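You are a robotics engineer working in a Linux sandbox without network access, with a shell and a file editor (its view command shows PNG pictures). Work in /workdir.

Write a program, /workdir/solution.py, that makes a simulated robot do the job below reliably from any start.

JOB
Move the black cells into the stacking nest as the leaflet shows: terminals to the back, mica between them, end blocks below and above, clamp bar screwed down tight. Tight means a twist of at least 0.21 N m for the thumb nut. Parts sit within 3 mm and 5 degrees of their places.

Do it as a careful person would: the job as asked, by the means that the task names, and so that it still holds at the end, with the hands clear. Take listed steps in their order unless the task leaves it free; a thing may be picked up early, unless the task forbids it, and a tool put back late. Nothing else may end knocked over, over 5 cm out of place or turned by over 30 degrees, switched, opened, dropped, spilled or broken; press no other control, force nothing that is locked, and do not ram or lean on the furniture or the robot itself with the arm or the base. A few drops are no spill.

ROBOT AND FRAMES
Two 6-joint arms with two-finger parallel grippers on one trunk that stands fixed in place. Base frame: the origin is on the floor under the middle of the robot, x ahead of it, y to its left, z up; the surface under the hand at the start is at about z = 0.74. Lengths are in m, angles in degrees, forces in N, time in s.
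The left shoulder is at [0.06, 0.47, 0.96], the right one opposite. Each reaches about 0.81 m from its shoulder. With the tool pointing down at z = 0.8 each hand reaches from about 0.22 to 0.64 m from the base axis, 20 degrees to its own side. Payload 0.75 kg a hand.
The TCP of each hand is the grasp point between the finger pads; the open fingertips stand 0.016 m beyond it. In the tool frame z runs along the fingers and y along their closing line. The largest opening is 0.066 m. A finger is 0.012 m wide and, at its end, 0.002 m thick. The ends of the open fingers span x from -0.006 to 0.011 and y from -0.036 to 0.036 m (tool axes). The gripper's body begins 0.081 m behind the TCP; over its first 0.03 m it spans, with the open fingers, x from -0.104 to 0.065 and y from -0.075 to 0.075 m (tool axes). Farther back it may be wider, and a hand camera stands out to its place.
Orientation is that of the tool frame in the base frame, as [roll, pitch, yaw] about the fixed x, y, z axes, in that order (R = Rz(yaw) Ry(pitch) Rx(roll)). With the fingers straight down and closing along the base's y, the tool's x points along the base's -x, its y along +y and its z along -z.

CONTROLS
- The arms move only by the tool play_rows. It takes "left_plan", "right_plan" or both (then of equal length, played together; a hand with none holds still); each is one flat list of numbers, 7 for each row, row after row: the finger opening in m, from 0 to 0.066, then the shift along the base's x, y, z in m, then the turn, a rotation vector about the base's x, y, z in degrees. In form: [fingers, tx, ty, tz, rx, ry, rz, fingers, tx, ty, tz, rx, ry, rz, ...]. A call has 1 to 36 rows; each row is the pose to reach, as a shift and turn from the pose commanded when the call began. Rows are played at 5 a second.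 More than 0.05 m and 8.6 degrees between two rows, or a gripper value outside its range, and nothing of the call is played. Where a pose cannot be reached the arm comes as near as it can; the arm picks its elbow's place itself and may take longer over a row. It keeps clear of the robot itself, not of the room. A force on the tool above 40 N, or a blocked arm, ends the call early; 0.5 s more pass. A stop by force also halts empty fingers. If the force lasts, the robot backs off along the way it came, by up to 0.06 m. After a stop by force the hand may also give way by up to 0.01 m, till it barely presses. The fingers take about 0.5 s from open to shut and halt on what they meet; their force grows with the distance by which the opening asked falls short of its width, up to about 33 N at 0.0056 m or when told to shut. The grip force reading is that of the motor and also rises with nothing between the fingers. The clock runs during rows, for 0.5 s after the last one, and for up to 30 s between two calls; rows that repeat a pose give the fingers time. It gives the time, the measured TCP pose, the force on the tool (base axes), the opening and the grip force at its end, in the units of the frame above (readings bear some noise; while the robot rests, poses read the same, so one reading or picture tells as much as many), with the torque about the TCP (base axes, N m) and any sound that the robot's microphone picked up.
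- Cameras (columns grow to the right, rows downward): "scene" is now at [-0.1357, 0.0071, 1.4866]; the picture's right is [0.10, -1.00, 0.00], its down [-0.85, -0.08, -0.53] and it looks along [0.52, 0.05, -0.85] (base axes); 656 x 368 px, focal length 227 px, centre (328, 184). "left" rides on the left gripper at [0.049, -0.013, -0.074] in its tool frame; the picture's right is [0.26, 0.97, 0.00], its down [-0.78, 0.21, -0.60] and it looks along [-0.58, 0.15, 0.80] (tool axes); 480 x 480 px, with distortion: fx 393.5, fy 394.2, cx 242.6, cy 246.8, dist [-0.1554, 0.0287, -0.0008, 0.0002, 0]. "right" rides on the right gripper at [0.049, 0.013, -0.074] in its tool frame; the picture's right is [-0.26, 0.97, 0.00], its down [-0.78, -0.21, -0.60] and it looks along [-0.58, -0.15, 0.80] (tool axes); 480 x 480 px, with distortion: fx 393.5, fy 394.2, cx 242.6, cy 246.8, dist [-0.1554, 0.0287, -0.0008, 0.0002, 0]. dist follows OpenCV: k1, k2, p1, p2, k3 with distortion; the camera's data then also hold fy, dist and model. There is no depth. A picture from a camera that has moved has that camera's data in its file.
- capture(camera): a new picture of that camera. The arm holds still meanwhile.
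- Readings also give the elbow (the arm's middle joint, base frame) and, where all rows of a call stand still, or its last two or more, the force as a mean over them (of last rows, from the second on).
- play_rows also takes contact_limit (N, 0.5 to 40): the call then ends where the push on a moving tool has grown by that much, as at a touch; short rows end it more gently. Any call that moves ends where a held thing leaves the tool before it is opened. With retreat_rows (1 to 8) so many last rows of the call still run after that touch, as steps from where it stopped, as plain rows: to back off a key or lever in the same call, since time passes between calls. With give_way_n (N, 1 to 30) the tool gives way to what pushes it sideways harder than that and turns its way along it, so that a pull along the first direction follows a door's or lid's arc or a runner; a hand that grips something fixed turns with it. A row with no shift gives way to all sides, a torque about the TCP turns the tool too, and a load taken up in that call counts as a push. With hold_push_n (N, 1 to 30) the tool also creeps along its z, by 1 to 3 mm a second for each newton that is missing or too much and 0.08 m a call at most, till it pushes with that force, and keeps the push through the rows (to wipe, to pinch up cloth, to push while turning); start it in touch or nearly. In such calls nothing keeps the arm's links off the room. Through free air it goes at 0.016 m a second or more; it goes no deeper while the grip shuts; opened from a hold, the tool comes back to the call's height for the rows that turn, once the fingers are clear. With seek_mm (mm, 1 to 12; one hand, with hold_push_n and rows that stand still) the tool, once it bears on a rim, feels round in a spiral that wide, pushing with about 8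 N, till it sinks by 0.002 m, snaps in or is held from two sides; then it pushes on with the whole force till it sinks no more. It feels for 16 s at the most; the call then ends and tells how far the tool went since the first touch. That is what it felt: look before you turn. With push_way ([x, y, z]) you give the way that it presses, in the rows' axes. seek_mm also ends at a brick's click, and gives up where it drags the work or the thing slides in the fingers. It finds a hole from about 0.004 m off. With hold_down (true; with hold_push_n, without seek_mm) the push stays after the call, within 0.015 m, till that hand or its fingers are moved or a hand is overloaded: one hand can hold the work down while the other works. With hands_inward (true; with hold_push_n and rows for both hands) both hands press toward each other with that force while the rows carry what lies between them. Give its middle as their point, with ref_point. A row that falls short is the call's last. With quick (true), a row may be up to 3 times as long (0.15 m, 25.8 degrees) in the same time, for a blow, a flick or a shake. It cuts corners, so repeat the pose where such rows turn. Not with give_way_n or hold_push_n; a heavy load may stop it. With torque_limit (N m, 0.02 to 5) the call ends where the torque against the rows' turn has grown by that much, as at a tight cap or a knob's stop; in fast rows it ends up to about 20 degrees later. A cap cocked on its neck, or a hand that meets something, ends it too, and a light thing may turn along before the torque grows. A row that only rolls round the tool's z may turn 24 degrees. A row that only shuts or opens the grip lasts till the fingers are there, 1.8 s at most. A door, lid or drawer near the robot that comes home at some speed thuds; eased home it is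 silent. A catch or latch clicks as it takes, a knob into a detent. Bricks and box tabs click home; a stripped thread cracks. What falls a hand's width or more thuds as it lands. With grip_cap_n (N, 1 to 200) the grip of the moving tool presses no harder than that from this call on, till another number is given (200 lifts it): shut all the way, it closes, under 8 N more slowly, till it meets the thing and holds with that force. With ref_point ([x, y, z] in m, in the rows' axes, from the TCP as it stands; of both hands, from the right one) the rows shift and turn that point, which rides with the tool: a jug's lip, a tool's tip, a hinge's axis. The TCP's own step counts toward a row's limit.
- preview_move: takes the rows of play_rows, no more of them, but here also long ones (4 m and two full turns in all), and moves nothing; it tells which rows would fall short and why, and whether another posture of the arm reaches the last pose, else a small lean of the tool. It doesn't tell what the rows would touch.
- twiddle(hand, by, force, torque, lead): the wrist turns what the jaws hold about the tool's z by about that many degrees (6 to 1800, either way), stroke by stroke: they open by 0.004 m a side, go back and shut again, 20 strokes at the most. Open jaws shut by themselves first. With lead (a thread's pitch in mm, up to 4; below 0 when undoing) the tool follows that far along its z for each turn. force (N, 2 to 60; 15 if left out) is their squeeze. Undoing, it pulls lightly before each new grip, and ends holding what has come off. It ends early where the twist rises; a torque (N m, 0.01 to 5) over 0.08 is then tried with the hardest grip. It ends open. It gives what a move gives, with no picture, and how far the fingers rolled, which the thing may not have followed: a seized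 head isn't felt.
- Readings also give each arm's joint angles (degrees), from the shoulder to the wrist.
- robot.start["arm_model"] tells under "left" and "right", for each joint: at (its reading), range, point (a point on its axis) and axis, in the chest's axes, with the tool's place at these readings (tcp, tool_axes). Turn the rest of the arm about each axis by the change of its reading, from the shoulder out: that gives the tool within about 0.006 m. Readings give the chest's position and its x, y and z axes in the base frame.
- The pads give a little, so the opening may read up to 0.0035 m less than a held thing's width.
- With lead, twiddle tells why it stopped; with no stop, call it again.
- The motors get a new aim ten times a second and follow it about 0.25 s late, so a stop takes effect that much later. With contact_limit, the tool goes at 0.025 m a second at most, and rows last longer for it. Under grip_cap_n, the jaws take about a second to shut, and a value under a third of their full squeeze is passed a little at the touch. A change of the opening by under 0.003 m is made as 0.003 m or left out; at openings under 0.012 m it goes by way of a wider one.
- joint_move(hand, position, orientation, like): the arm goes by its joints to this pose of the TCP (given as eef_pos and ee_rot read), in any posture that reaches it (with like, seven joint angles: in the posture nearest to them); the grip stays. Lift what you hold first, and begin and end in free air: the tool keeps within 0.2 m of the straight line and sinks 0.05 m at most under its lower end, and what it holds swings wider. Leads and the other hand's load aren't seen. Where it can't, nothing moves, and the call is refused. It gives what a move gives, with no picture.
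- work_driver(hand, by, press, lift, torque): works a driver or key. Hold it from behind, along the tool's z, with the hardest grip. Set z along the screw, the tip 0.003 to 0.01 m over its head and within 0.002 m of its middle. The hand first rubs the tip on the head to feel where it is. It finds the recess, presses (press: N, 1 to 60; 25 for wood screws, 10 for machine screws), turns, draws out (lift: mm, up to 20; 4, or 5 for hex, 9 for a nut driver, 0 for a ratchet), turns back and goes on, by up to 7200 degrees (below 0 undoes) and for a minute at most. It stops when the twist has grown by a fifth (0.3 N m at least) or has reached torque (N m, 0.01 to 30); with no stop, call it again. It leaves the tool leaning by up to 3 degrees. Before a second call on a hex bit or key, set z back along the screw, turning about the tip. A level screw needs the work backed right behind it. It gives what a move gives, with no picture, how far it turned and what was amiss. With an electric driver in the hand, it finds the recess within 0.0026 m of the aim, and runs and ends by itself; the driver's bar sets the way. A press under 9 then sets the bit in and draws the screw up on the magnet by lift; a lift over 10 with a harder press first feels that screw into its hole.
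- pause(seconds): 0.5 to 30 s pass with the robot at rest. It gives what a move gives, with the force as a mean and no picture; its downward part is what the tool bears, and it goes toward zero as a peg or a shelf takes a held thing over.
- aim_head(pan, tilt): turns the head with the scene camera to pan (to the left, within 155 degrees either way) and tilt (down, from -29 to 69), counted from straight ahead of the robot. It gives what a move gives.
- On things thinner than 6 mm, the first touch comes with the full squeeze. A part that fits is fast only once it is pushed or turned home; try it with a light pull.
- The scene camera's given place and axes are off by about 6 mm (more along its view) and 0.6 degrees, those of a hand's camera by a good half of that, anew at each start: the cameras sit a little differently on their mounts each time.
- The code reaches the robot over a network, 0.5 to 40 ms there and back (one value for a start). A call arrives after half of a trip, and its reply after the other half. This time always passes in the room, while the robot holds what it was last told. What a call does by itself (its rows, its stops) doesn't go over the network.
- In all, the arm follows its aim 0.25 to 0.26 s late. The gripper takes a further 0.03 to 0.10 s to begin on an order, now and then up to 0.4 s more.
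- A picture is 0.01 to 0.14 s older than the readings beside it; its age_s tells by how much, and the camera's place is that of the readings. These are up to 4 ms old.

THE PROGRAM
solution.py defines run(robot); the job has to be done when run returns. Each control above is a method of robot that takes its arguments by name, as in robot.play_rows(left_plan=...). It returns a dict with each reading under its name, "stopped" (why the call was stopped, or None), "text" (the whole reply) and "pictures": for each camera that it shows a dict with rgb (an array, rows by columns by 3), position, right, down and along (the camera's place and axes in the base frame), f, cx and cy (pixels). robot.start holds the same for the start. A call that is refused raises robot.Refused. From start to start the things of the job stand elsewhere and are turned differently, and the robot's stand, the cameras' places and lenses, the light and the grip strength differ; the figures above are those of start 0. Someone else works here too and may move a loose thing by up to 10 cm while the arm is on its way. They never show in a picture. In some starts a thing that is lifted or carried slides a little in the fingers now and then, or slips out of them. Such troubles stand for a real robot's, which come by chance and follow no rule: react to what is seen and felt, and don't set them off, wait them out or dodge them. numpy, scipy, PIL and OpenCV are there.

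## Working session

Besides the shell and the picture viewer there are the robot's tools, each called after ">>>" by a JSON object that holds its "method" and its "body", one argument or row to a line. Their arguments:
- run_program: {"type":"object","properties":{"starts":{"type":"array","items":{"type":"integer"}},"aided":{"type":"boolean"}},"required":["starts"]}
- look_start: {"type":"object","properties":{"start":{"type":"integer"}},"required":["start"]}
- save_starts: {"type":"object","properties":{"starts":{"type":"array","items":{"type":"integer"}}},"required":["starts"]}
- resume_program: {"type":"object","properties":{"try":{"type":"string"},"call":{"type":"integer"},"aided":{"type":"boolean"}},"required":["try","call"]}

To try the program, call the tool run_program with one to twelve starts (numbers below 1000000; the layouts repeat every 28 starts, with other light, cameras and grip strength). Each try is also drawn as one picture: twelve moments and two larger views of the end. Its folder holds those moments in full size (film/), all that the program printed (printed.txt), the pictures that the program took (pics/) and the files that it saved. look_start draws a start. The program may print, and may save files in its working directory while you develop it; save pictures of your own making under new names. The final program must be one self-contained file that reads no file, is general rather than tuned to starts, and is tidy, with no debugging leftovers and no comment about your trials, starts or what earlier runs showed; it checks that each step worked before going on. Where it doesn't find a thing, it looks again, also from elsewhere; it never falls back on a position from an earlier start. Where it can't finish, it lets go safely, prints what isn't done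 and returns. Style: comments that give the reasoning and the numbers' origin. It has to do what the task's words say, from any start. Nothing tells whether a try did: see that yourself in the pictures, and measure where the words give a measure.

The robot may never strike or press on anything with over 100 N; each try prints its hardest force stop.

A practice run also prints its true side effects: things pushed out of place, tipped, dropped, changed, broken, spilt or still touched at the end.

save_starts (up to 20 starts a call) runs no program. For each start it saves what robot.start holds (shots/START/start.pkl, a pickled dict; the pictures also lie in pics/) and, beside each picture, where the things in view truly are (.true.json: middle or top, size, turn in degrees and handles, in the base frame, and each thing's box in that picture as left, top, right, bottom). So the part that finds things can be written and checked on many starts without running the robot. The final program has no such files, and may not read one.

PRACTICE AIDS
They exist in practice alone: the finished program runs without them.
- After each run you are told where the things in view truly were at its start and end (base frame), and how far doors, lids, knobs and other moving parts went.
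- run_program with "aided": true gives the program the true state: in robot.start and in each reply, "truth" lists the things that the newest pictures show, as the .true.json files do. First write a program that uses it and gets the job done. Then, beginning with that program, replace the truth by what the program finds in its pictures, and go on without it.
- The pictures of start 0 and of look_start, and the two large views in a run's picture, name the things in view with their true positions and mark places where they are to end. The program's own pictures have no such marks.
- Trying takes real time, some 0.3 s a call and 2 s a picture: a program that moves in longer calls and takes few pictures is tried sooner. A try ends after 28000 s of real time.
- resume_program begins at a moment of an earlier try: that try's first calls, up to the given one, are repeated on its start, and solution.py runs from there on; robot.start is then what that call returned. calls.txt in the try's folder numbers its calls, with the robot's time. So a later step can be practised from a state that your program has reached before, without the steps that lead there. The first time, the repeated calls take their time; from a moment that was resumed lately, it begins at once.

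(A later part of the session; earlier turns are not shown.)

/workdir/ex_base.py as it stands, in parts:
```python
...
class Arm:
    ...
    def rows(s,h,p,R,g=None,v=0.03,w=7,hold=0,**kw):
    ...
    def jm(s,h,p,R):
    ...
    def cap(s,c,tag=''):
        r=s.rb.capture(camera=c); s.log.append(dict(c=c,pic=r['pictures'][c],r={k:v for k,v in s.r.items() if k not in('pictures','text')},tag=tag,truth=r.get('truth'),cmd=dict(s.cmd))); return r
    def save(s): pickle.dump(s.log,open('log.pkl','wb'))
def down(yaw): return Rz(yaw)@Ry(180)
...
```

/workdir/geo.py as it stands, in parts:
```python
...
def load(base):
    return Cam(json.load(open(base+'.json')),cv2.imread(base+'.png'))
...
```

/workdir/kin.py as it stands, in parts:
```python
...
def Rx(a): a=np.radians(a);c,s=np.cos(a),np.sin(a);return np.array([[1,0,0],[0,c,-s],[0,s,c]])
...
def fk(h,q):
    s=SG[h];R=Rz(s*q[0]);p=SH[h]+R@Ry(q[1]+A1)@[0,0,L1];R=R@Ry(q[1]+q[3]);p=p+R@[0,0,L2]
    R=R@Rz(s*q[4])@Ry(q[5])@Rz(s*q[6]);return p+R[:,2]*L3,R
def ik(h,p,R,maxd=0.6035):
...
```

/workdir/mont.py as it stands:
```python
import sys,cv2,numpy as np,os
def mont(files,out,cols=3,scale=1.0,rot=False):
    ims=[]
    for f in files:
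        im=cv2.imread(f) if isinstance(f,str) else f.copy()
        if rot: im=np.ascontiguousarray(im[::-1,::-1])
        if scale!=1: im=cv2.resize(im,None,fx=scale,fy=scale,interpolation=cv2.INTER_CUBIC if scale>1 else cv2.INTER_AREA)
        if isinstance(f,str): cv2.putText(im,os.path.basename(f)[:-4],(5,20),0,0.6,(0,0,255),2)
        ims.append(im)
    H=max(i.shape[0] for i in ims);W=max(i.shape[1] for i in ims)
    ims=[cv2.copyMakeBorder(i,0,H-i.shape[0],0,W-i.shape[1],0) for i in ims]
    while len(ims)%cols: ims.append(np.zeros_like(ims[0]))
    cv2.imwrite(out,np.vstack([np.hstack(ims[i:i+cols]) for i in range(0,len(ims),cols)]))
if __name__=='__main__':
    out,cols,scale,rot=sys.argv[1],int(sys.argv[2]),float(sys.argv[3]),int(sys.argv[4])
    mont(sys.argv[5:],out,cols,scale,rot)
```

View /workdir/start0/pics/000_scene.png

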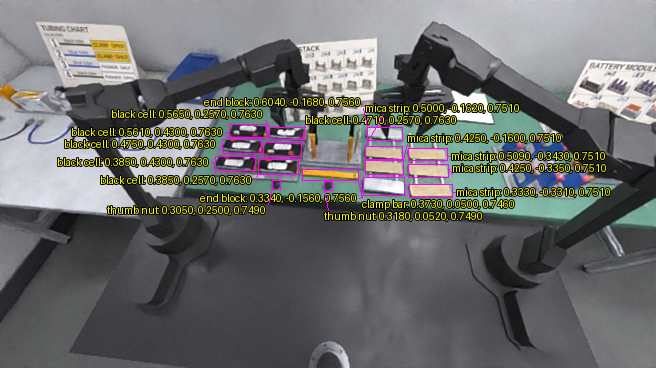

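```bash
cd /workdir; cat shots/0/pics/000_scene.true.json | python3 -c "
import json,sys
d=json.load(sys.stdin)
print([k for k in d])
for t in d['things']: print(t)
"; python3 -c "
import pickle
p=pickle.load(open('tmp/poses3.pkl','rb'))
print(type(p),len(p))
for x in p:
    if isinstance(x,dict): print({k:round(float(v),1) for k,v in x.items()})
"; ls runs/005_start13 runs/005_start13/*/ | head -60; cat runs/005_start13/printed.txt | head -50
```

```text
['time_s', 'things']
{'name': 'end block', 'centre': [0.334, -0.156, 0.756], 'size': [0.148, 0.052, 0.012], 'yaw': -92.0, 'tilt': 0, 'foot_top_z': [0.75, 0.762], 'box': [363, 177, 404, 195]}
{'name': 'black cell', 'centre': [0.385, 0.257, 0.763], 'size': [0.148, 0.056, 0.014], 'yaw': -90.0, 'tilt': 0, 'foot_top_z': [0.756, 0.77], 'box': [258, 159, 298, 174]}
{'name': 'mica strip', 'centre': [0.333, -0.331, 0.751], 'size': [0.148, 0.052, 0.003], 'yaw': -85.0, 'tilt': 0, 'foot_top_z': [0.75, 0.753], 'box': [409, 184, 452, 197]}
{'name': 'black cell', 'centre': [0.471, 0.257, 0.763], 'size': [0.148, 0.056, 0.014], 'yaw': 90.0, 'tilt': 0, 'foot_top_z': [0.756, 0.77], 'box': [263, 142, 301, 156]}
{'name': 'mica strip', 'centre': [0.425, -0.16, 0.751], 'size': [0.148, 0.052, 0.003], 'yaw': -91.0, 'tilt': 0, 'foot_top_z': [0.75, 0.753], 'box': [365, 160, 403, 174]}
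{'name': 'black cell', 'centre': [0.565, 0.257, 0.763], 'size': [0.148, 0.056, 0.014], 'yaw': -90.0, 'tilt': 0, 'foot_top_z': [0.756, 0.77], 'box': [269, 127, 304, 139]}
{'name': 'mica strip', 'centre': [0.425, -0.335, 0.751], 'size': [0.148, 0.052, 0.003], 'yaw': -90.0, 'tilt': 0, 'foot_top_z': [0.75, 0.753], 'box': [408, 164, 448, 177]}
{'name': 'black cell', 'centre': [0.385, 0.43, 0.763], 'size': [0.148, 0.056, 0.014], 'yaw': -90.0, 'tilt': 0, 'foot_top_z': [0.756, 0.77], 'box': [215, 156, 255, 170]}
{'name': 'mica strip', 'centre': [0.5, -0.162, 0.751], 'size': [0.148, 0.052, 0.003], 'yaw': -91.0, 'tilt': 0, 'foot_top_z': [0.75, 0.753], 'box': [365, 146, 402, 159]}
{'name': 'black cell', 'centre': [0.475, 0.43, 0.763], 'size': [0.148, 0.056, 0.014], 'yaw': -90.0, 'tilt': 0, 'foot_top_z': [0.756, 0.77], 'box': [222, 139, 261, 153]}
{'name': 'mica strip', 'centre': [0.509, -0.343, 0.751], 'size': [0.148, 0.052, 0.003], 'yaw': -88.0, 'tilt': 0, 'foot_top_z': [0.75, 0.753], 'box': [408, 148, 447, 160]}
{'name': 'black cell', 'centre': [0.561, 0.43, 0.763], 'size': [0.148, 0.056, 0.014], 'yaw': 90.0, 'tilt': 0, 'foot_top_z': [0.756, 0.77], 'box': [229, 124, 266, 137]}
{'name': 'end block', 'centre': [0.604, -0.168, 0.756], 'size': [0.148, 0.052, 0.012], 'yaw': -92.0, 'tilt': 0, 'foot_top_z': [0.75, 0.762], 'box': [367, 127, 402, 140]}
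{'name': 'clamp bar', 'centre': [0.373, 0.05, 0.746], 'size': [0.22, 0.024, 0.012], 'yaw': -90.0, 'tilt': 0, 'foot_top_z': [0.74, 0.752], 'box': [302, 169, 358, 180]}
{'name': 'thumb nut', 'centre': [0.305, 0.25, 0.749], 'size': [0.03, 0.03, 0.018], 'yaw': -75.0, 'tilt': 0, 'foot_top_z': [0.74, 0.758], 'box': [272, 180, 280, 189]}
{'name': 'thumb nut', 'centre': [0.318, 0.052, 0.749], 'size': [0.03, 0.03, 0.018], 'yaw': -41.0, 'tilt': 0, 'foot_top_z': [0.74, 0.758], 'box': [324, 181, 332, 190]}
<class 'tuple'> 2
{'nx': 480.1, 'subx': 68.9, 'suby': -120.8, 'feedx': 151.9, 'feedy0': 122.8, 'feedy1': 461.7, 'subz': 8.6, 'basex': 55.0, 'basey': 117.0, 'basez': 22.4, 'gin': 27.0, 'gout': 32.2, 'gy0': 63.4, 'gy1': 79.5, 'ez': 79.8, 'ex0': 16.4, 'ex1': 26.5, 'gtop': 150.7, 'gtap': 143.9, 'gflat': 2.2, 'px': 38.3, 'py0': 63.5, 'py1': 79.2, 'ptop': 147.2, 'gusx': 53.8, 'gusz': 84.9, 'gusy0': 69.0, 'gusy1': 73.9, 'sy': 96.8, 'sr': 8.5, 'sz': 144.3, 'tr': 3.7, 'tz': 171.1, 'padx': 21.5, 'pady0': 52.8, 'pady1': 79.5, 'stopy': 75.9, 'stopz': 20.1, 'padz': 16.0, 'lx0': -18.4, 'lx1': 8.3, 'ly': 35.3, 'tx0': 17.0, 'tx1': 27.0, 'ty0': 30.1, 'ty1': 54.1, 'hole': 96.9, 'hr': 4.6, 'r1': -159.9, 'r2': -259.7, 'r3': -334.7, 'r4': -435.0, 'rw': 4.5, 'rx0': -169.3, 'rx1': 144.6, 'tabx': -250.0, 'feedx1': 128.8, 'fo': -7.3, 'subx1': 68.9, 'fx0': 0.0, 'fx1': 10.0, 'fz': 16.0, 'ft': 1.5, 'fbz': -42.0, 'fbx0': -20.0, 'fbx1': 23.0, 'fbt': 21.0, 'fin': 0.0}
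runs/005_start13:
calls.txt
film
film.png
log.pkl
pics
printed.txt
solution.py

runs/005_start13/film/:
00_0s.png
01_5s.png
02_16s.png
03_21s.png
04_27s.png
05_33s.png
06_46s.png
07_52s.png
08_55s.png
09_56s.png
10_59s.png
11_59s.png

runs/005_start13/pics/:
000_left.json
000_left.png
000_right.json
000_right.png
000_scene.json
000_scene.png
004_left.json
004_left.png
006_left.json
006_left.png
009_left.json
009_left.png
011_left.json
011_left.png
013_left.json
013_left.png
015_left.json
015_left.png
019_left.json
019_left.png
023_left.json
023_left.png
027_left.json
027_left.png
032_left.json
032_left.png
036_left.json
036_left.png
041_left.json
041_left.png
046_left.json
046_left.png
051_left.json
051_left.png
055_left.json
055_left.png
left hand would fall short: row 1 (row 1: the arm is stretched; short by 0.141 m and 0.0 degrees; no clear posture reaches the last pose from here)
jm right 1.7 [ 0.25 -0.35  1.08] [ 1.1  2.1 -2.5] [-0.2  0.3  0.1] None
0.066 0.0659 0.0
0.055 0.0551 0.1
0.052 0.0522 0.1
0.03 0.03 0.0
0.024 0.0241 0.1
0.0 0.0 25.2
jm left 12.6 [0.427 0.097 1.03 ] [ 0.2  1.3 -5.2] [ 0.7  0.5 -0.3] None
jm left 14.8 [0.422 0.098 1.   ] [ -1.9   0.7 -10.7] [1.4 1.1 0.1] None
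jm left 17.7 [0.352 0.102 1.   ] [  0.7  -1.  -17.9] [1.4 1.2 0.3] None
jm left 20.9 [0.289 0.1   1.02 ] [  1.2  -0.5 -12.6] [ 1.8  1.1 -0. ] None
jm left 24.4 [0.285 0.121 1.02 ] [ -0.3  -1.8 -12.6] [ 1.4  0.8 -0.2] None
jm left 28.8 [0.323 0.191 1.02 ] [  0.8  -1.3 -10.6] [1.4 0.6 0.1] None
jm left 32.9 [0.324 0.041 1.02 ] [-0.6  1.3 -7.6] [ 1.   0.7 -0.2] None
jm left 37.8 [0.425 0.245 1.02 ] [  1.2  -0.6 -13. ] [1.3 1.7 0.1] None
jm left 41.2 [0.442 0.204 1.02 ] [-2.9  0.2 -7.4] [0.2 0.8 0.1] None
none [0.425 0.17  1.02 ] [0.425 0.17  0.87 ]
none [0.425 0.1   1.02 ] [0.425 0.17  0.87 ]
none [0.425 0.13  1.02 ] [0.425 0.03  0.87 ]
none [0.365 0.07  1.02 ] [0.425 0.03  0.87 ]
none [0.305 0.17  0.92 ] [0.425 0.18  0.87 ]
none [0.425 0.32  0.92 ] [0.425 0.18  0.87 ]
none [0.325 0.28  0.92 ] [0.425 0.18  0.87 ]
none [0.305 0.1   0.92 ] [0.425 0.18  0.87 ]
jm left 43.5 [0.33 0.2  1.05] [ 3.2 -0.7 -9.5] [ 1.1  0.8 -0.1] None
jm right 45.6 [ 0.426 -0.082  1.02 ] [-1.5 -3.9 -8.9] [-1.   1.  -0.1] None
jm right 48.9 [ 0.343 -0.025  1.02 ] [-1.8 -1.3 -9. ] [-1.   0.7  0.2] None
none [ 0.425 -0.12   0.92 ] [0.425 0.02  0.87 ]
jm right 51.6 [ 0.33 -0.2   1.05] [  2.1   1.5 -10.2] [-0.9  0.9  0.3] None
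jm left 52.6 [0.33 0.12 1.05] [-0.8  2.3 -7.1] [ 1.   0.7 -0.1] None
jm right 55.0 [ 0.33  -0.111  1.124] [  1.2   2.  -12.7] [-1.3  1.3  0.5] None
jm left 56.4 [0.33 0.12 1.05] [-0.6  1.8 -6.7] [ 0.9  0.6 -0.4] None
jm left 57.7 [0.33 0.12 1.05] [-0.7  1.8 -6.7] [ 0.9  0.7 -0.2] None
jm left 59.2 [0.33 0.12 1.05] [-0.8  1.6 -6.6] [ 0.9  0.8 -0.2] None
```

```bash
cd /workdir; python3 mont.py tmp/a.png 3 1.0 1 runs/005_start13/pics/{019,023,027,036,041,051}_left.png; cat shots/*/pics/000_scene.true.json | python3 -c "
import sys,json
" ; python3 - <<'E'
import json
for s in range(28):
    T=json.load(open(f'shots/{s}/pics/000_scene.true.json'))['things']
    cells=[t for t in T if t['name']=='black cell']
    import numpy as np
    c=np.array([t['centre'] for t in cells]).mean(0)
    nx=round(c[0]+0.007,2); ny=round(c[1]-0.2935,2)
    o=lambda t:f"({(t['centre'][0]-nx)*1000:.0f},{(t['centre'][1]-ny)*1000:.0f},{(t['centre'][2]-.74)*1000:.0f}|{(t['yaw']+90+90)%180-90:.0f},{t['tilt']:.0f})"
    print(s,(nx,ny),len(cells),'B',*[o(t) for t in T if t['name']=='end block'],'M',*[o(t) for t in T if t['name']=='mica strip'],'bar',*[o(t) for t in T if t['name']=='clamp bar'],'N',*[o(t).split('|')[0]+')' for t in T if t['name']=='thumb nut'])
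E
```

```text
0 (np.float64(0.48), np.float64(0.05)) 6 B (-146,-206,16|-2,0) (124,-218,16|-2,0) M (-147,-381,11|5,0) (-55,-210,11|-1,0) (-55,-385,11|0,0) (20,-212,11|-1,0) (29,-393,11|2,0) bar (-107,0,6|0,0) N (-175,200,9) (-162,2,9)
1 (np.float64(0.53), np.float64(-0.0)) 6 B (-153,-215,16|-4,0) (107,-216,16|0,0) M (-148,-388,11|3,0) (-52,-215,11|-2,0) (-65,-385,11|-8,0) (29,-217,11|2,0) (63,-387,11|-8,0) bar (-107,0,6|0,0) N (-163,-39,9) (-175,158,9)
2 (np.float64(0.48), np.float64(0.05)) 6 B (-140,-210,16|0,0) (116,-210,16|12,0) M (-166,-380,11|0,0) (-60,-216,11|2,0) (-47,-416,10|1,7) (30,-210,11|0,0) (68,-384,11|-6,0) bar (-107,0,6|0,0) N (-176,190,9) (-154,34,9)
3 (np.float64(0.48), np.float64(0.05)) 6 B (-162,-206,16|1,0) (190,-197,6|1,0) M (-158,-384,11|-9,0) (-64,-212,11|-5,0) (-65,-384,11|-3,0) (69,-213,11|2,0) (32,-389,11|-2,0) bar (-107,0,6|0,0) N (101,53,9) (-184,-21,9)
4 (np.float64(0.48), np.float64(0.05)) 6 B (-151,-219,16|2,0) (135,-215,16|-20,0) M (-140,-385,11|1,0) (-70,-213,11|0,0) (-65,-382,11|2,0) (39,-217,11|2,0) (43,-385,11|-5,0) bar (-107,0,6|0,0) N (-184,318,9) (-172,-68,9)
5 (np.float64(0.48), np.float64(0.05)) 6 B (-168,-214,16|-2,0) (125,-185,16|-23,0) M (-135,-387,11|0,0) (-64,-217,11|-1,0) (-58,-391,11|-1,0) (24,-218,11|-1,0) (30,-385,11|1,0) bar (-112,-5,6|1,0) N (-175,93,9) (-168,40,9)
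6 (np.float64(0.48), np.float64(0.1)) 6 B (-151,-214,16|5,0) (115,-210,16|0,0) M (-156,-415,10|0,6) (-67,-212,11|1,0) (-68,-386,11|2,0) (30,-210,11|0,0) (41,-382,11|-5,0) bar (-107,0,6|0,0) N (-160,70,9)
7 (np.float64(0.43), np.float64(0.1)) 6 B (-138,-217,16|-2,0) (150,-182,15|1,19) M (-154,-386,11|-9,0) (-48,-208,11|5,0) (-57,-389,11|-5,0) (53,-208,11|2,0) (40,-378,11|4,0) bar (-107,0,6|0,0) N (-156,19,9) (-155,-85,9)
8 (np.float64(0.48), np.float64(0.05)) 6 B (-134,-209,16|3,0) (171,-211,11|-2,12) M (-142,-387,11|0,0) (-59,-216,11|1,0) (-56,-380,11|-1,0) (39,-213,11|5,0) (21,-379,11|-3,0) bar (-107,0,6|0,0) N (-175,86,9) (-163,-24,9)
9 (np.float64(0.48), np.float64(0.15)) 6 B (-156,-208,16|-11,0) (111,-211,16|-10,0) M (-149,-385,11|2,0) (-55,-210,11|-1,0) (-55,-385,11|0,0) (30,-210,11|0,0) (30,-382,11|5,0) bar (-107,0,6|0,0) N (-175,26,9) (-174,264,9)
10 (np.float64(0.48), np.float64(-0.15)) 6 B (-128,-204,16|1,0) (129,-208,16|-3,0) M (-134,-384,11|8,0) (-51,-205,11|3,0) (-49,-379,11|0,0) (30,-210,11|0,0) (30,-385,11|1,0) bar (-121,-2,6|-6,0) N (-174,146,9) (128,-80,9)
11 (np.float64(0.43), np.float64(0.1)) 6 B (-137,-212,16|-9,0) (108,-215,16|3,0) M (-128,-383,11|0,0) (-55,-218,11|-2,0) (-47,-384,11|3,0) (30,-210,11|0,0) (30,-385,11|1,0) bar (-152,6,6|13,0) N (109,-64,9) (-168,173,9)
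12 (np.float64(0.48), np.float64(0.15)) 6 B (-140,-210,16|0,0) (152,-241,14|0,19) M (-146,-385,11|1,0) (-55,-210,11|-1,0) (-62,-393,11|0,0) (69,-210,11|-5,0) (22,-378,11|-1,0) bar (-145,-8,6|-1,0) N (119,-37,9) (109,21,9)
13 (np.float64(0.43), np.float64(0.1)) 6 B (-136,-205,16|0,0) (165,-208,12|5,11) M (-133,-387,11|-6,0) (-54,-202,11|-1,0) (-55,-385,11|0,0) (51,-206,11|-1,0) (37,-417,10|-1,7) bar (-107,0,6|0,0) N (-169,39,9) (-160,-58,9)
14 (np.float64(0.53), np.float64(-0.0)) 6 B (-127,-211,16|2,0) (124,-239,16|-3,0) M (-151,-390,11|2,0) (-43,-217,11|-3,0) (-55,-385,11|0,0) (30,-210,11|0,0) (43,-382,11|-1,0) bar (-122,5,6|0,0) N (-179,-4,9) (-177,155,9)
15 (np.float64(0.48), np.float64(0.05)) 6 B (-157,-216,16|-2,0) (186,-201,6|11,0) M (-152,-389,11|0,0) (-54,-213,11|4,0) (-55,-385,11|0,0) (30,-210,11|0,0) (52,-416,10|0,7) bar (-108,-8,6|6,0) N (110,-28,9) (-178,-59,9)
16 (np.float64(0.43), np.float64(0.1)) 6 B (-140,-210,16|0,0) (114,-192,16|4,0) M (-161,-385,11|2,0) (-55,-210,11|-1,0) (-50,-390,11|-4,0) (30,-210,11|0,0) (50,-379,11|-1,0) bar (-100,-8,6|0,0) N (-158,51,9) (-150,-31,9)
17 (np.float64(0.53), np.float64(-0.0)) 6 B (-154,-217,16|10,0) (107,-208,16|-3,0) M (-140,-385,11|1,0) (-52,-211,11|5,0) (-54,-389,11|0,0) (30,-210,11|0,0) (37,-379,11|2,0) bar (-130,-6,6|4,0) N (110,-76,9) (-175,178,9)
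18 (np.float64(0.48), np.float64(0.05)) 6 B (-127,-204,16|0,0) (144,-206,16|18,0) M (-125,-384,11|2,0) (-55,-210,11|-1,0) (-55,-385,11|0,0) (30,-210,11|0,0) (25,-390,11|4,0) bar (-102,-2,6|1,0) N (-166,89,9) (-153,-54,9)
19 (np.float64(0.43), np.float64(0.1)) 6 B (-132,-209,16|7,0) (127,-240,16|-4,0) M (-169,-418,10|-1,7) (-55,-210,11|-1,0) (-65,-386,11|-2,0) (30,-210,11|0,0) (39,-388,11|5,0) bar (-107,0,6|0,0) N (-160,-45,9) (129,37,9)
20 (np.float64(0.43), np.float64(0.1)) 6 B (-146,-210,16|-7,0) (146,-199,16|23,11) M (-152,-379,11|1,0) (-60,-210,11|2,0) (-63,-383,11|7,0) (45,-210,11|-2,0) (58,-383,11|8,0) bar (-114,3,6|-5,0) N (-169,-2,9) (142,34,9)
21 (np.float64(0.48), np.float64(0.05)) 6 B (-131,-208,16|-3,0) (121,-237,16|0,0) M (-156,-388,11|2,0) (-55,-210,11|-1,0) (-77,-386,11|6,0) (31,-213,11|-4,0) (39,-389,11|3,0) bar (-105,7,6|0,0) N (-161,-95,9) (-174,-30,9)
22 (np.float64(0.48), np.float64(0.05)) 6 B (-144,-203,16|-7,0) (156,-220,13|-28,5) M (-146,-415,10|-2,6) (-64,-208,11|1,0) (-64,-382,11|3,0) (29,-211,11|-4,0) (25,-385,11|-5,0) bar (-107,0,6|0,0) N (95,-98,9) (-178,78,9)
23 (np.float64(0.43), np.float64(-0.1)) 6 B (-145,-210,16|0,0) (144,-199,16|19,0) M (-157,-417,10|4,6) (-63,-206,11|5,0) (-56,-387,11|9,0) (35,-213,11|3,0) (30,-385,11|1,0) bar (-147,-8,6|-3,0) N (110,14,9) (154,-65,9)
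24 (np.float64(0.53), np.float64(-0.0)) 6 B (-167,-142,14|-2,7) (124,-207,16|-1,0) M (-144,-325,11|0,0) (-58,-212,11|-1,0) (-58,-382,11|0,0) (49,-216,11|-2,0) (22,-382,11|3,0) bar (-107,0,6|0,0) N (-178,120,9) (-171,29,9)
25 (np.float64(0.43), np.float64(-0.1)) 6 B (-123,-192,16|0,0) (212,-175,6|-30,0) M (-136,-386,11|-1,0) (-40,-216,11|0,0) (-45,-388,11|-2,0) (61,-210,11|9,0) (40,-388,11|-5,0) bar (-111,5,6|2,0) N (-170,-4,9) (-165,-69,9)
26 (np.float64(0.53), np.float64(0.1)) 6 B (-130,-218,16|14,0) (113,-205,16|-4,0) M (-168,-389,11|3,0) (-55,-210,11|-1,0) (-55,-385,11|0,0) (31,-205,11|-4,0) (38,-383,11|10,0) bar (-114,-10,6|3,0) N (-175,76,9) (119,23,9)
27 (np.float64(0.48), np.float64(0.15)) 6 B (-151,-186,16|11,0) (130,-209,16|-11,0) M (-132,-379,11|-3,0) (-63,-202,11|-1,0) (-55,-385,11|1,0) (43,-209,11|2,0) (147,-381,11|-1,20) bar (-110,-1,6|5,0) N (-169,-35,9) (-184,209,9)
```

View /workdir/tmp/a.png

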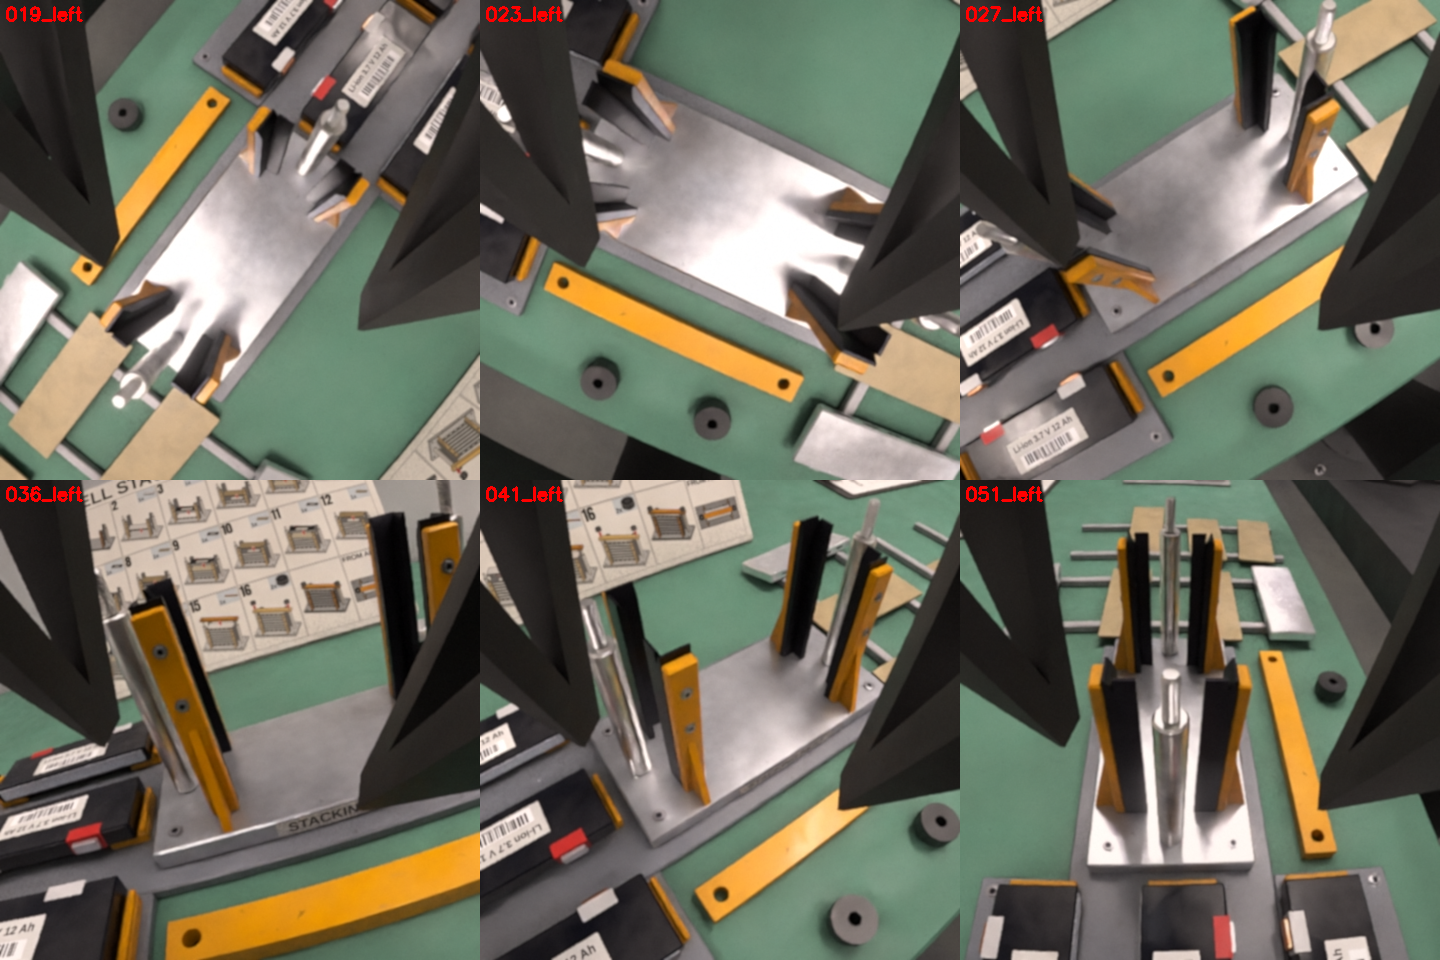

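```bash
cd /workdir; cat > ex3.py <<'E'
def run(robot):
    A=Arm(robot); h='left'
    A.jm('right',np.array([0.25,-0.35,1.08]),down(0))
    R=Rx(-25)@down(-90)
    print(R[:,0],R[:,2])
    p=np.array([0.47,0.03,0.96])
    A.jm(h,p,R); A.cap(h,'start')
    q0=ik(h,p,R); print(q0); q=q0.copy(); rec=[]
    def go(q,tag,pic=False,hold=0):
        p,R=fk(h,q); r=A.rows(h,p,R,hold=hold)
        rec.append(dict(q=q.copy(),tag=tag,r={k:v for k,v in r.items() if k not in('pictures','text','truth')}))
        if pic: A.cap(h,tag)
    print(A.r['text'])
    print({k:v for k,v in A.r.items() if k not in('pictures','text','truth')})
    for j,st,big in((0,.15,2),(1,-.15,-2),(3,-.15,-2),(4,.4,5),(5,.4,5),(6,.4,5)):
        q[j]+=big; go(q,f'{j} big',True)
        for i in range(12): q[j]-=st; go(q,f'{j} back {i}',i in(5,11))
        for i in range(12): q[j]+=st; go(q,f'{j} fwd {i}',i in(5,11))
        q=q0.copy(); go(q,'home')
        go(q,'rest',hold=5)
    A.save(); pickle.dump(rec,open('rec.pkl','wb'))
E
cat kin.py ex_base.py ex3.py > solution.py
```

```text
(no output)
```

>>> {"method": "run_program", "body": {
  "starts": [0],
  "aided": true
}}

```text
start 0: the program ran to its end; ended at 132 s after 195 calls; force stops 0; side effects: none; picture: runs/006_start0/film.png
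truly, at the start (base frame, m): end block middle [0.334, -0.156, 0.756], turned -92.0 degrees; black cell middle [0.385, 0.257, 0.763], turned -90.0 degrees; mica strip middle [0.333, -0.331, 0.751], turned -85.0 degrees; black cell middle [0.471, 0.257, 0.763], turned 90.0 degrees; mica strip middle [0.425, -0.16, 0.751], turned -91.0 degrees; black cell middle [0.565, 0.257, 0.763], turned -90.0 degrees; mica strip middle [0.425, -0.335, 0.751], turned -90.0 degrees; black cell middle [0.385, 0.43, 0.763], turned -90.0 degrees; mica strip middle [0.5, -0.162, 0.751], turned -91.0 degrees; black cell middle [0.475, 0.43, 0.763], turned -90.0 degrees; mica strip middle [0.509, -0.343, 0.751], turned -88.0 degrees; black cell middle [0.561, 0.43, 0.763], turned 90.0 degrees; end block middle [0.604, -0.168, 0.756], turned -92.0 degrees; clamp bar middle [0.373, 0.05, 0.746], turned -90.0 degrees; thumb nut middle [0.305, 0.25, 0.749], turned -75.0 degrees; thumb nut middle [0.318, 0.052, 0.749], turned -41.0 degrees
truly, at the end (base frame, m): end block middle [0.334, -0.156, 0.756], turned -92.0 degrees; black cell middle [0.385, 0.257, 0.763], turned -90.0 degrees; mica strip middle [0.333, -0.331, 0.751], turned -85.0 degrees; black cell middle [0.471, 0.257, 0.763], turned 90.0 degrees; mica strip middle [0.425, -0.16, 0.751], turned -91.0 degrees; black cell middle [0.565, 0.257, 0.763], turned -90.0 degrees; mica strip middle [0.425, -0.335, 0.751], turned -90.0 degrees; black cell middle [0.385, 0.43, 0.763], turned -90.0 degrees; mica strip middle [0.5, -0.162, 0.751], turned -91.0 degrees; black cell middle [0.475, 0.43, 0.763], turned -90.0 degrees; mica strip middle [0.509, -0.343, 0.751], turned -88.0 degrees; black cell middle [0.561, 0.43, 0.763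], turned 90.0 degrees; end block middle [0.604, -0.168, 0.756], turned -92.0 degrees; clamp bar middle [0.373, 0.05, 0.746], turned -90.0 degrees; thumb nut middle [0.305, 0.25, 0.749], turned -75.0 degrees; thumb nut middle [0.318, 0.052, 0.749], turned -41.0 degrees
jm right 1.6 [ 0.25 -0.35  1.08] [ 0.7  1.2 -2.3] [-0.4  0.6  0. ] None
[-6.12323400e-17  9.06307787e-01 -4.22618262e-01] [ 7.49879891e-33 -4.22618262e-01 -9.06307787e-01]
jm left 3.6 [0.47 0.03 0.96] [-2.7  2.4 -9.8] [1.3 0.9 0.1] None
[ 40.93590733  41.20646525   0.          49.78404605  19.50376403
  72.99043384 -52.17456027]
t: 3.6
left_eef_pos: [0.4673, 0.0324, 0.9502]
left_ee_rot: [-179.0, 23.7, 90.5]
left_contact_force: [-2.8, 2.3, 0.0]
left_torque: [0.16, 0.04, 0.0]
left_opening: 0.0659
left_grip_force: 0.2
left_joint angles: [41.0, 41.8, 0.0, 50.3, 19.0, 73.4, -51.9]
left_elbow: [0.2439, 0.3101, 1.1439]
right_eef_pos: [0.2508, -0.349, 1.0767]
right_ee_rot: [-179.6, -0.7, -180.0]
right_contact_force: [2.6, 1.1, 2.1]
right_torque: [-0.03, 0.11, -0.01]
right_opening: 0.0659
right_grip_force: 0.0
right_joint angles: [32.4, -24.6, 0.0, 111.0, 0.0, 94.5, 32.3]
right_elbow: [-0.0001, -0.5079, 1.258]
chest position: [-0.0002, 0.0001, 0.96]
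chest axes: [[1.0, 0.0, 0.0], [0.0, 1.0, 0.0], [0.0, 0.0, 1.0]]
head pan, tilt: [5.7, 58.3]
{'stopped': None, 't': 3.6, 'left_eef_pos': [0.4673, 0.0324, 0.9502], 'left_ee_rot': [-179.0, 23.7, 90.5], 'left_contact_force': [-2.8, 2.3, 0.0], 'left_torque': [0.16, 0.04, 0.0], 'left_opening': 0.0659, 'left_grip_force': 0.2, 'left_joint angles': [41.0, 41.8, 0.0, 50.3, 19.0, 73.4, -51.9], 'left_elbow': [0.2439, 0.3101, 1.1439], 'right_eef_pos': [0.2508, -0.349, 1.0767], 'right_ee_rot': [-179.6, -0.7, -180.0], 'right_contact_force': [2.6, 1.1, 2.1], 'right_torque': [-0.03, 0.11, -0.01], 'right_opening': 0.0659, 'right_grip_force': 0.0, 'right_joint angles': [32.4, -24.6, 0.0, 111.0, 0.0, 94.5, 32.3], 'right_elbow': [-0.0001, -0.5079, 1.258], 'chest position': [-0.0002, 0.0001, 0.96], 'chest axes': [[1.0, 0.0, 0.0], [0.0, 1.0, 0.0], [0.0, 0.0, 1.0]], 'head pan, tilt': [5.7, 58.3]}
```

```bash
cd /workdir; cat > an3.py <<'E'
from kin import *
import pickle
np.set_printoptions(linewidth=200,suppress=True,precision=2)
rec=pickle.load(open('runs/006_start0/rec.pkl','rb'))
for e in rec:
    r=e['r'];q=ik('left',r['left_eef_pos'],Rot.from_euler('xyz',r['left_ee_rot'],degrees=True).as_matrix())
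    t=e['tag'].split()
    if len(t)==3 and int(t[2])%2==0: continue
    print(f"{e['tag']:10s}",np.delete(e['q'],2),np.delete(q-e['q'],2),np.array(r['left_contact_force']),r['left_torque'])
E
python3 an3.py
```

```text
0 big      [ 42.94  41.21  49.78  19.5   72.99 -52.17] [ 0.08  0.62  0.36 -0.27  0.24  0.21] [-3.9  1.5 -0.5] [0.08, 0.01, -0.04]
0 back 1   [ 42.64  41.21  49.78  19.5   72.99 -52.17] [ 0.21  0.64  0.33 -0.28  0.24  0.25] [-2.9  3.1 -0.1] [0.0, -0.05, 0.05]
0 back 3   [ 42.34  41.21  49.78  19.5   72.99 -52.17] [ 0.19  0.75  0.11 -0.2   0.46  0.14] [-0.5  0.2  0.6] [0.06, 0.02, -0.04]
0 back 5   [ 42.04  41.21  49.78  19.5   72.99 -52.17] [ 0.26  0.82  0.03 -0.19  0.48  0.12] [-2.8  2.7 -0.5] [0.02, 0.0, -0.01]
0 back 7   [ 41.74  41.21  49.78  19.5   72.99 -52.17] [ 0.13  0.89 -0.08 -0.27  0.59  0.13] [-3.8  3.2 -0.5] [-0.02, -0.07, 0.05]
0 back 9   [ 41.44  41.21  49.78  19.5   72.99 -52.17] [ 0.17  0.77  0.15 -0.27  0.47  0.13] [-4.6  3.6  0. ] [-0.06, -0.09, 0.06]
0 back 11  [ 41.14  41.21  49.78  19.5   72.99 -52.17] [ 0.21  0.78  0.18 -0.38  0.3   0.1 ] [ 1.1 -2.   0.8] [0.04, 0.11, 0.0]
0 fwd 1    [ 41.44  41.21  49.78  19.5   72.99 -52.17] [-0.09  0.79  0.19 -0.4   0.24  0.18] [0.  0.4 0.2] [0.04, 0.1, -0.05]
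0 fwd 3    [ 41.74  41.21  49.78  19.5   72.99 -52.17] [-0.26  0.84 -0.12 -0.32  0.63  0.1 ] [-5.1  6.  -1. ] [-0.03, -0.11, 0.05]
0 fwd 5    [ 42.04  41.21  49.78  19.5   72.99 -52.17] [-0.17  0.84 -0.09 -0.36  0.53  0.26] [-1.4  1.6  0.3] [0.08, 0.06, -0.03]
0 fwd 7    [ 42.34  41.21  49.78  19.5   72.99 -52.17] [-0.06  1.05 -0.35 -0.41  0.69  0.4 ] [-3.9  4.3 -0.2] [-0.01, -0.08, 0.01]
0 fwd 9    [ 42.64  41.21  49.78  19.5   72.99 -52.17] [-0.12  1.06 -0.34 -0.42  0.65  0.43] [ 0.5 -0.5  1.1] [0.06, 0.07, -0.07]
0 fwd 11   [ 42.94  41.21  49.78  19.5   72.99 -52.17] [-0.1   0.97  1.16 -0.24 -0.62 -0.23] [ 3.  -2.5 -0.1] [0.08, 0.07, -0.05]
home       [ 40.94  41.21  49.78  19.5   72.99 -52.17] [ 0.05  1.02  1.39 -0.24 -0.76 -0.27] [ 4.5 -2.6  0.6] [0.03, 0.12, -0.01]
rest       [ 40.94  41.21  49.78  19.5   72.99 -52.17] [ 0.02  1.    1.42 -0.25 -0.78 -0.2 ] [ 3.9 -2.7  0.7] [0.08, -0.01, -0.06]
1 big      [ 40.94  39.21  49.78  19.5   72.99 -52.17] [-0.02  2.45  0.69 -0.2  -0.16  0.05] [ 4.1 -4.4 -0.9] [0.04, 0.06, -0.03]
1 back 1   [ 40.94  39.51  49.78  19.5   72.99 -52.17] [ 0.01  1.9   0.87 -0.32 -0.4   0.13] [ 1.  -0.5 -1.2] [-0.07, -0.03, 0.02]
1 back 3   [ 40.94  39.81  49.78  19.5   72.99 -52.17] [ 0.01  1.56  1.07 -0.41 -0.53  0.2 ] [ 6.1 -4.6  0.6] [0.06, 0.09, -0.06]
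1 back 5   [ 40.94  40.11  49.78  19.5   72.99 -52.17] [ 0.02  1.25  1.04 -0.1  -0.26 -0.24] [-2.6  1.5 -2.5] [-0.05, -0.13, 0.06]
1 back 7   [ 40.94  40.41  49.78  19.5   72.99 -52.17] [ 0.02  0.84  0.93 -0.15 -0.24 -0.25] [-3.   1.5 -1.5] [-0.06, -0.04, 0.02]
1 back 9   [ 40.94  40.71  49.78  19.5   72.99 -52.17] [ 0.01  0.59  0.82 -0.21 -0.26 -0.21] [-2.7  1.5 -0.1] [-0.06, -0.03, 0.02]
1 back 11  [ 40.94  41.01  49.78  19.5   72.99 -52.17] [-0.02  0.37  0.6  -0.14 -0.18 -0.22] [0.8 0.2 1.1] [0.12, 0.07, -0.04]
1 fwd 1    [ 40.94  40.71  49.78  19.5   72.99 -52.17] [-0.    0.64  0.6  -0.16 -0.01 -0.19] [-4.5  3.7 -1.3] [-0.06, -0.11, 0.06]
1 fwd 3    [ 40.94  40.41  49.78  19.5   72.99 -52.17] [-0.03  0.95  0.09 -0.14  0.54 -0.06] [-4.2  4.4 -0.8] [-0.07, -0.08, 0.04]
1 fwd 5    [ 40.94  40.11  49.78  19.5   72.99 -52.17] [-0.01  1.37 -0.14 -0.15  0.49 -0.19] [-1.2  0.4 -0.5] [0.03, -0.06, -0.01]
1 fwd 7    [ 40.94  39.81  49.78  19.5   72.99 -52.17] [-0.02  1.61 -0.07 -0.08  0.4   0.05] [ 1.9 -3.1  1. ] [0.11, 0.08, -0.06]
1 fwd 9    [ 40.94  39.51  49.78  19.5   72.99 -52.17] [ 0.    1.83 -0.03 -0.24  0.42  0.13] [-1.1  0.6 -2.1] [-0.1, -0.07, 0.03]
1 fwd 11   [ 40.94  39.21  49.78  19.5   72.99 -52.17] [-0.    2.19 -0.02 -0.29  0.27  0.12] [ 5.6 -5.3  0.7] [0.07, 0.01, -0.01]
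home       [ 40.94  41.21  49.78  19.5   72.99 -52.17] [ 0.    0.67  0.04 -0.28  0.38  0.04] [-3.5  3.   0.2] [0.0, -0.03, 0.03]
rest       [ 40.94  41.21  49.78  19.5   72.99 -52.17] [-0.01  0.71 -0.01 -0.23  0.43  0.11] [-2.3  2.6  0.6] [0.04, -0.05, -0.03]
3 big      [ 40.94  41.21  47.78  19.5   72.99 -52.17] [-0.02  0.61  1.06 -0.19  0.11  0.06] [-4.   3.7 -0.8] [0.1, 0.03, 0.01]
3 back 1   [ 40.94  41.21  48.08  19.5   72.99 -52.17] [-0.02  0.62  0.78 -0.2   0.07 -0.14] [-4.   2.  -1.4] [-0.04, -0.12, -0.01]
3 back 3   [ 40.94  41.21  48.38  19.5   72.99 -52.17] [-0.01  0.72  0.51 -0.22 -0.09 -0.07] [ 1.6 -1.7  1.5] [0.11, 0.04, -0.04]
3 back 5   [ 40.94  41.21  48.68  19.5   72.99 -52.17] [-0.01  0.61  0.83 -0.17 -0.41 -0.06] [ 2.3 -1.6  2.2] [0.1, 0.05, -0.01]
3 back 7   [ 40.94  41.21  48.98  19.5   72.99 -52.17] [-0.    0.72  0.68 -0.23 -0.28 -0.03] [ 1.1 -0.6  0.7] [0.03, -0.04, 0.0]
3 back 9   [ 40.94  41.21  49.28  19.5   72.99 -52.17] [-0.03  0.72  0.7  -0.13 -0.16 -0.1 ] [-2.3  3.6 -0.8] [-0.03, -0.12, 0.06]
3 back 11  [ 40.94  41.21  49.58  19.5   72.99 -52.17] [-0.02  0.79  0.42 -0.12 -0.25 -0.12] [-0.1  0.5  0.6] [0.03, -0.09, -0.01]
3 fwd 1    [ 40.94  41.21  49.28  19.5   72.99 -52.17] [ 0.01  0.71  0.42 -0.18  0.24  0.05] [-5.6  3.4 -1.7] [-0.08, -0.13, 0.06]
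3 fwd 3    [ 40.94  41.21  48.98  19.5   72.99 -52.17] [-0.    0.75  0.64 -0.22  0.24 -0.03] [-1.4  0.7 -0.2] [0.1, 0.07, -0.05]
3 fwd 5    [ 40.94  41.21  48.68  19.5   72.99 -52.17] [ 0.01  0.72  0.54 -0.27  0.3   0.03] [-4.2  4.8 -0.7] [-0.02, -0.1, 0.04]
3 fwd 7    [ 40.94  41.21  48.38  19.5   72.99 -52.17] [ 0.    0.68  0.69 -0.27  0.03 -0.  ] [-4.4  3.4 -1.2] [0.0, -0.09, 0.01]
3 fwd 9    [ 40.94  41.21  48.08  19.5   72.99 -52.17] [-0.03  0.8   0.55 -0.2   0.12 -0.13] [-0.3 -1.1  0.6] [0.11, 0.05, -0.01]
3 fwd 11   [ 40.94  41.21  47.78  19.5   72.99 -52.17] [-0.01  0.7   0.32 -0.16  0.36 -0.1 ] [-5.1  4.  -1. ] [-0.03, -0.11, 0.02]
home       [ 40.94  41.21  49.78  19.5   72.99 -52.17] [-0.02  0.86 -0.25 -0.19  0.26 -0.15] [ 0.9 -0.5  2.1] [-0.07, 0.0, 0.03]
rest       [ 40.94  41.21  49.78  19.5   72.99 -52.17] [ 0.    0.77  0.23 -0.25  0.09 -0.06] [ 1.8 -1.7  0.2] [-0.02, -0.01, -0.04]
4 big      [ 40.94  41.21  49.78  24.5   72.99 -52.17] [-0.01  0.89  0.03 -0.68  0.29  0.38] [-3.3  2.4 -0.9] [0.03, -0.1, 0.06]
4 back 1   [ 40.94  41.21  49.78  23.7   72.99 -52.17] [-0.01  0.87  0.12 -0.02  0.25 -0.04] [-1.4  1.7  0.1] [-0.1, -0.04, 0.03]
4 back 3   [ 40.94  41.21  49.78  22.9   72.99 -52.17] [-0.03  0.86  0.14  0.35  0.38 -0.  ] [-2.2  2.  -0.2] [-0.04, 0.0, -0.01]
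4 back 5   [ 40.94  41.21  49.78  22.1   72.99 -52.17] [-0.02  0.85  0.17  0.16  0.3  -0.03] [-3.7  3.2  0.1] [-0.08, -0.06, 0.07]
4 back 7   [ 40.94  41.21  49.78  21.3   72.99 -52.17] [-0.04  0.88  0.05  0.07  0.31 -0.18] [ 1.6 -0.7  1.6] [0.02, 0.13, -0.01]
4 back 9   [ 40.94  41.21  49.78  20.5   72.99 -52.17] [ 0.01  0.88  0.07 -0.07  0.45 -0.02] [-5.8  3.6 -1.9] [-0.11, -0.04, 0.02]
4 back 11  [ 40.94  41.21  49.78  19.7   72.99 -52.17] [-0.04  1.   -0.14  0.07  0.56 -0.11] [-1.9  1.5  0.4] [0.02, 0.11, -0.05]
4 fwd 1    [ 40.94  41.21  49.78  20.5   72.99 -52.17] [-0.02  0.89  0.14 -0.34  0.19 -0.18] [ 2.5 -1.2  1.4] [0.05, 0.03, -0.04]
4 fwd 3    [ 40.94  41.21  49.78  21.3   72.99 -52.17] [ 0.    0.88  0.15 -0.55  0.27 -0.16] [-3.5  3.4 -1.3] [-0.01, -0.11, 0.02]
4 fwd 5    [ 40.94  41.21  49.78  22.1   72.99 -52.17] [-0.01  1.01  0.28 -0.59 -0.09  0.03] [ 2.2 -1.6  0.8] [0.07, -0.05, -0.07]
4 fwd 7    [ 40.94  41.21  49.78  22.9   72.99 -52.17] [-0.04  0.94  0.45 -0.44 -0.19  0.02] [ 1.4 -1.8  1.1] [0.05, 0.03, 0.02]
4 fwd 9    [ 40.94  41.21  49.78  23.7   72.99 -52.17] [-0.01  0.92  0.52 -0.3  -0.1  -0.02] [-2.2  2.4  0.1] [-0.03, -0.13, 0.03]
4 fwd 11   [ 40.94  41.21  49.78  24.5   72.99 -52.17] [ 0.    0.93  0.44 -0.47  0.07  0.07] [ 1.2 -1.   0. ] [0.05, -0.03, 0.0]
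home       [ 40.94  41.21  49.78  19.5   72.99 -52.17] [-0.02  1.    0.17  0.13  0.37  0.13] [-3.8  3.2  0.1] [-0.09, -0.02, 0.03]
rest       [ 40.94  41.21  49.78  19.5   72.99 -52.17] [ 0.01  0.96  0.24 -0.17  0.29  0.23] [-0.8  0.2  0. ] [-0.04, 0.02, -0.02]
5 big      [ 40.94  41.21  49.78  19.5   77.99 -52.17] [-0.02  0.96  0.28 -0.07 -0.4   0.12] [-0.3 -1.3  0.5] [-0.09, -0.03, 0.03]
5 back 1   [ 40.94  41.21  49.78  19.5   77.19 -52.17] [-0.02  1.13  0.06 -0.11  0.44 -0.04] [ 2.6 -2.3  1. ] [0.08, 0.02, -0.03]
5 back 3   [ 40.94  41.21  49.78  19.5   76.39 -52.17] [-0.    0.97  0.29 -0.2   0.05  0.02] [ 1.7 -1.4  0.2] [0.05, 0.08, -0.09]
5 back 5   [ 40.94  41.21  49.78  19.5   75.59 -52.17] [-0.02  0.99  0.3  -0.19  0.37 -0.12] [-2.5  2.3 -0.3] [0.09, 0.03, -0.03]
5 back 7   [ 40.94  41.21  49.78  19.5   74.79 -52.17] [-0.02  0.94  0.01 -0.13  0.46 -0.15] [-2.2  1.4 -0.2] [0.04, -0.03, 0.01]
5 back 9   [ 40.94  41.21  49.78  19.5   73.99 -52.17] [-0.02  1.1   0.18 -0.19  0.17 -0.07] [ 0.  -0.7 -0.1] [0.07, 0.03, -0.04]
5 back 11  [ 40.94  41.21  49.78  19.5   73.19 -52.17] [-0.01  1.07  0.16 -0.23  0.64 -0.04] [-1.1  2.2 -0.6] [0.07, 0.02, 0.02]
5 fwd 1    [ 40.94  41.21  49.78  19.5   73.99 -52.17] [-0.03  1.03  0.51 -0.15 -0.39 -0.09] [ 2.7 -3.2  1.9] [0.1, -0.02, -0.02]
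5 fwd 3    [ 40.94  41.21  49.78  19.5   74.79 -52.17] [-0.04  1.04  0.54 -0.15 -0.08 -0.08] [-3.4  3.6 -1.5] [-0.11, -0.04, 0.0]
5 fwd 5    [ 40.94  41.21  49.78  19.5   75.59 -52.17] [-0.04  1.07  0.32 -0.16 -0.03 -0.09] [-0.4  0.1 -0.5] [-0.05, -0.11, 0.03]
5 fwd 7    [ 40.94  41.21  49.78  19.5   76.39 -52.17] [-0.07  1.03  0.4  -0.14 -0.36 -0.12] [ 0.2  0.3 -0.8] [-0.03, -0.13, 0.05]
5 fwd 9    [ 40.94  41.21  49.78  19.5   77.19 -52.17] [-0.03  0.97  0.53 -0.32 -0.02  0.08] [-3.8  3.3 -1.2] [0.0, -0.06, 0.04]
5 fwd 11   [ 40.94  41.21  49.78  19.5   77.99 -52.17] [-0.06  1.03  0.39 -0.19  0.11 -0.01] [-3.1  2.6 -1.6] [-0.05, -0.12, 0.02]
home       [ 40.94  41.21  49.78  19.5   72.99 -52.17] [-0.04  1.02  0.32 -0.26  0.69  0.09] [-3.7  3.  -0.4] [0.08, 0.02, 0.01]
rest       [ 40.94  41.21  49.78  19.5   72.99 -52.17] [-0.04  0.96  0.21 -0.21  0.59  0.03] [-5.1  3.7  0. ] [0.07, 0.01, -0.03]
6 big      [ 40.94  41.21  49.78  19.5   72.99 -47.17] [-0.07  1.07  0.01 -0.22  0.4  -0.12] [-1.3  0.4 -0.3] [-0.06, -0.01, 0.01]
6 back 1   [ 40.94  41.21  49.78  19.5   72.99 -47.97] [-0.05  1.03  0.1  -0.29  0.29  0.43] [-0.2 -0.1  0. ] [-0.03, -0.01, 0.03]
6 back 3   [ 40.94  41.21  49.78  19.5   72.99 -48.77] [-0.04  1.02  0.31 -0.06  0.25  0.1 ] [-4.2  3.6 -1.1] [-0.04, -0.07, 0.05]
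6 back 5   [ 40.94  41.21  49.78  19.5   72.99 -49.57] [-0.05  1.05  0.25 -0.25  0.28  0.32] [-0.3 -0.9  0.1] [0.07, 0.04, -0.03]
6 back 7   [ 40.94  41.21  49.78  19.5   72.99 -50.37] [-0.03  1.13  0.17 -0.27  0.16  0.23] [ 2.  -2.2  1.6] [0.03, 0.09, -0.04]
6 back 9   [ 40.94  41.21  49.78  19.5   72.99 -51.17] [-0.05  1.08  0.05 -0.1   0.55  0.37] [-3.2  3.  -1.7] [-0.08, -0.04, 0.01]
6 back 11  [ 40.94  41.21  49.78  19.5   72.99 -51.97] [-0.05  1.14  0.68 -0.04 -0.22  0.02] [-0.5  0.1  0.1] [-0.05, -0.09, 0.04]
6 fwd 1    [ 40.94  41.21  49.78  19.5   72.99 -51.17] [-0.06  1.14  0.83 -0.11 -0.31 -0.54] [ 3.  -3.2  0.3] [0.05, 0.07, -0.02]
6 fwd 3    [ 40.94  41.21  49.78  19.5   72.99 -50.37] [-0.04  1.09  0.84  0.02 -0.16 -0.62] [ 0.9 -0.4  0.4] [0.06, 0.03, 0.0]
6 fwd 5    [ 40.94  41.21  49.78  19.5   72.99 -49.57] [-0.02  1.04  0.91 -0.41 -0.29  0.2 ] [-0.1  0.  -0.4] [0.0, -0.05, -0.02]
6 fwd 7    [ 40.94  41.21  49.78  19.5   72.99 -48.77] [-0.02  1.1   0.49 -0.19  0.16 -0.19] [-4.6  3.3 -0.8] [0.0, -0.12, 0.03]
6 fwd 9    [ 40.94  41.21  49.78  19.5   72.99 -47.97] [-0.02  1.03  0.63 -0.04 -0.12 -0.25] [ 2.7 -3.3  0.7] [0.09, 0.05, -0.06]
6 fwd 11   [ 40.94  41.21  49.78  19.5   72.99 -47.17] [-0.04  1.03  0.55 -0.04  0.18 -0.01] [-3.   3.7 -1.5] [-0.12, -0.07, 0.04]
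home       [ 40.94  41.21  49.78  19.5   72.99 -52.17] [-0.03  0.97  0.59 -0.05  0.04  0.5 ] [ 1.4 -2.3 -0.1] [0.04, 0.07, -0.04]
rest       [ 40.94  41.21  49.78  19.5   72.99 -52.17] [-0.01  1.03  0.45 -0.15  0.16  0.58] [ 1.5 -0.5  0.6] [0.02, 0.12, -0.01]
```

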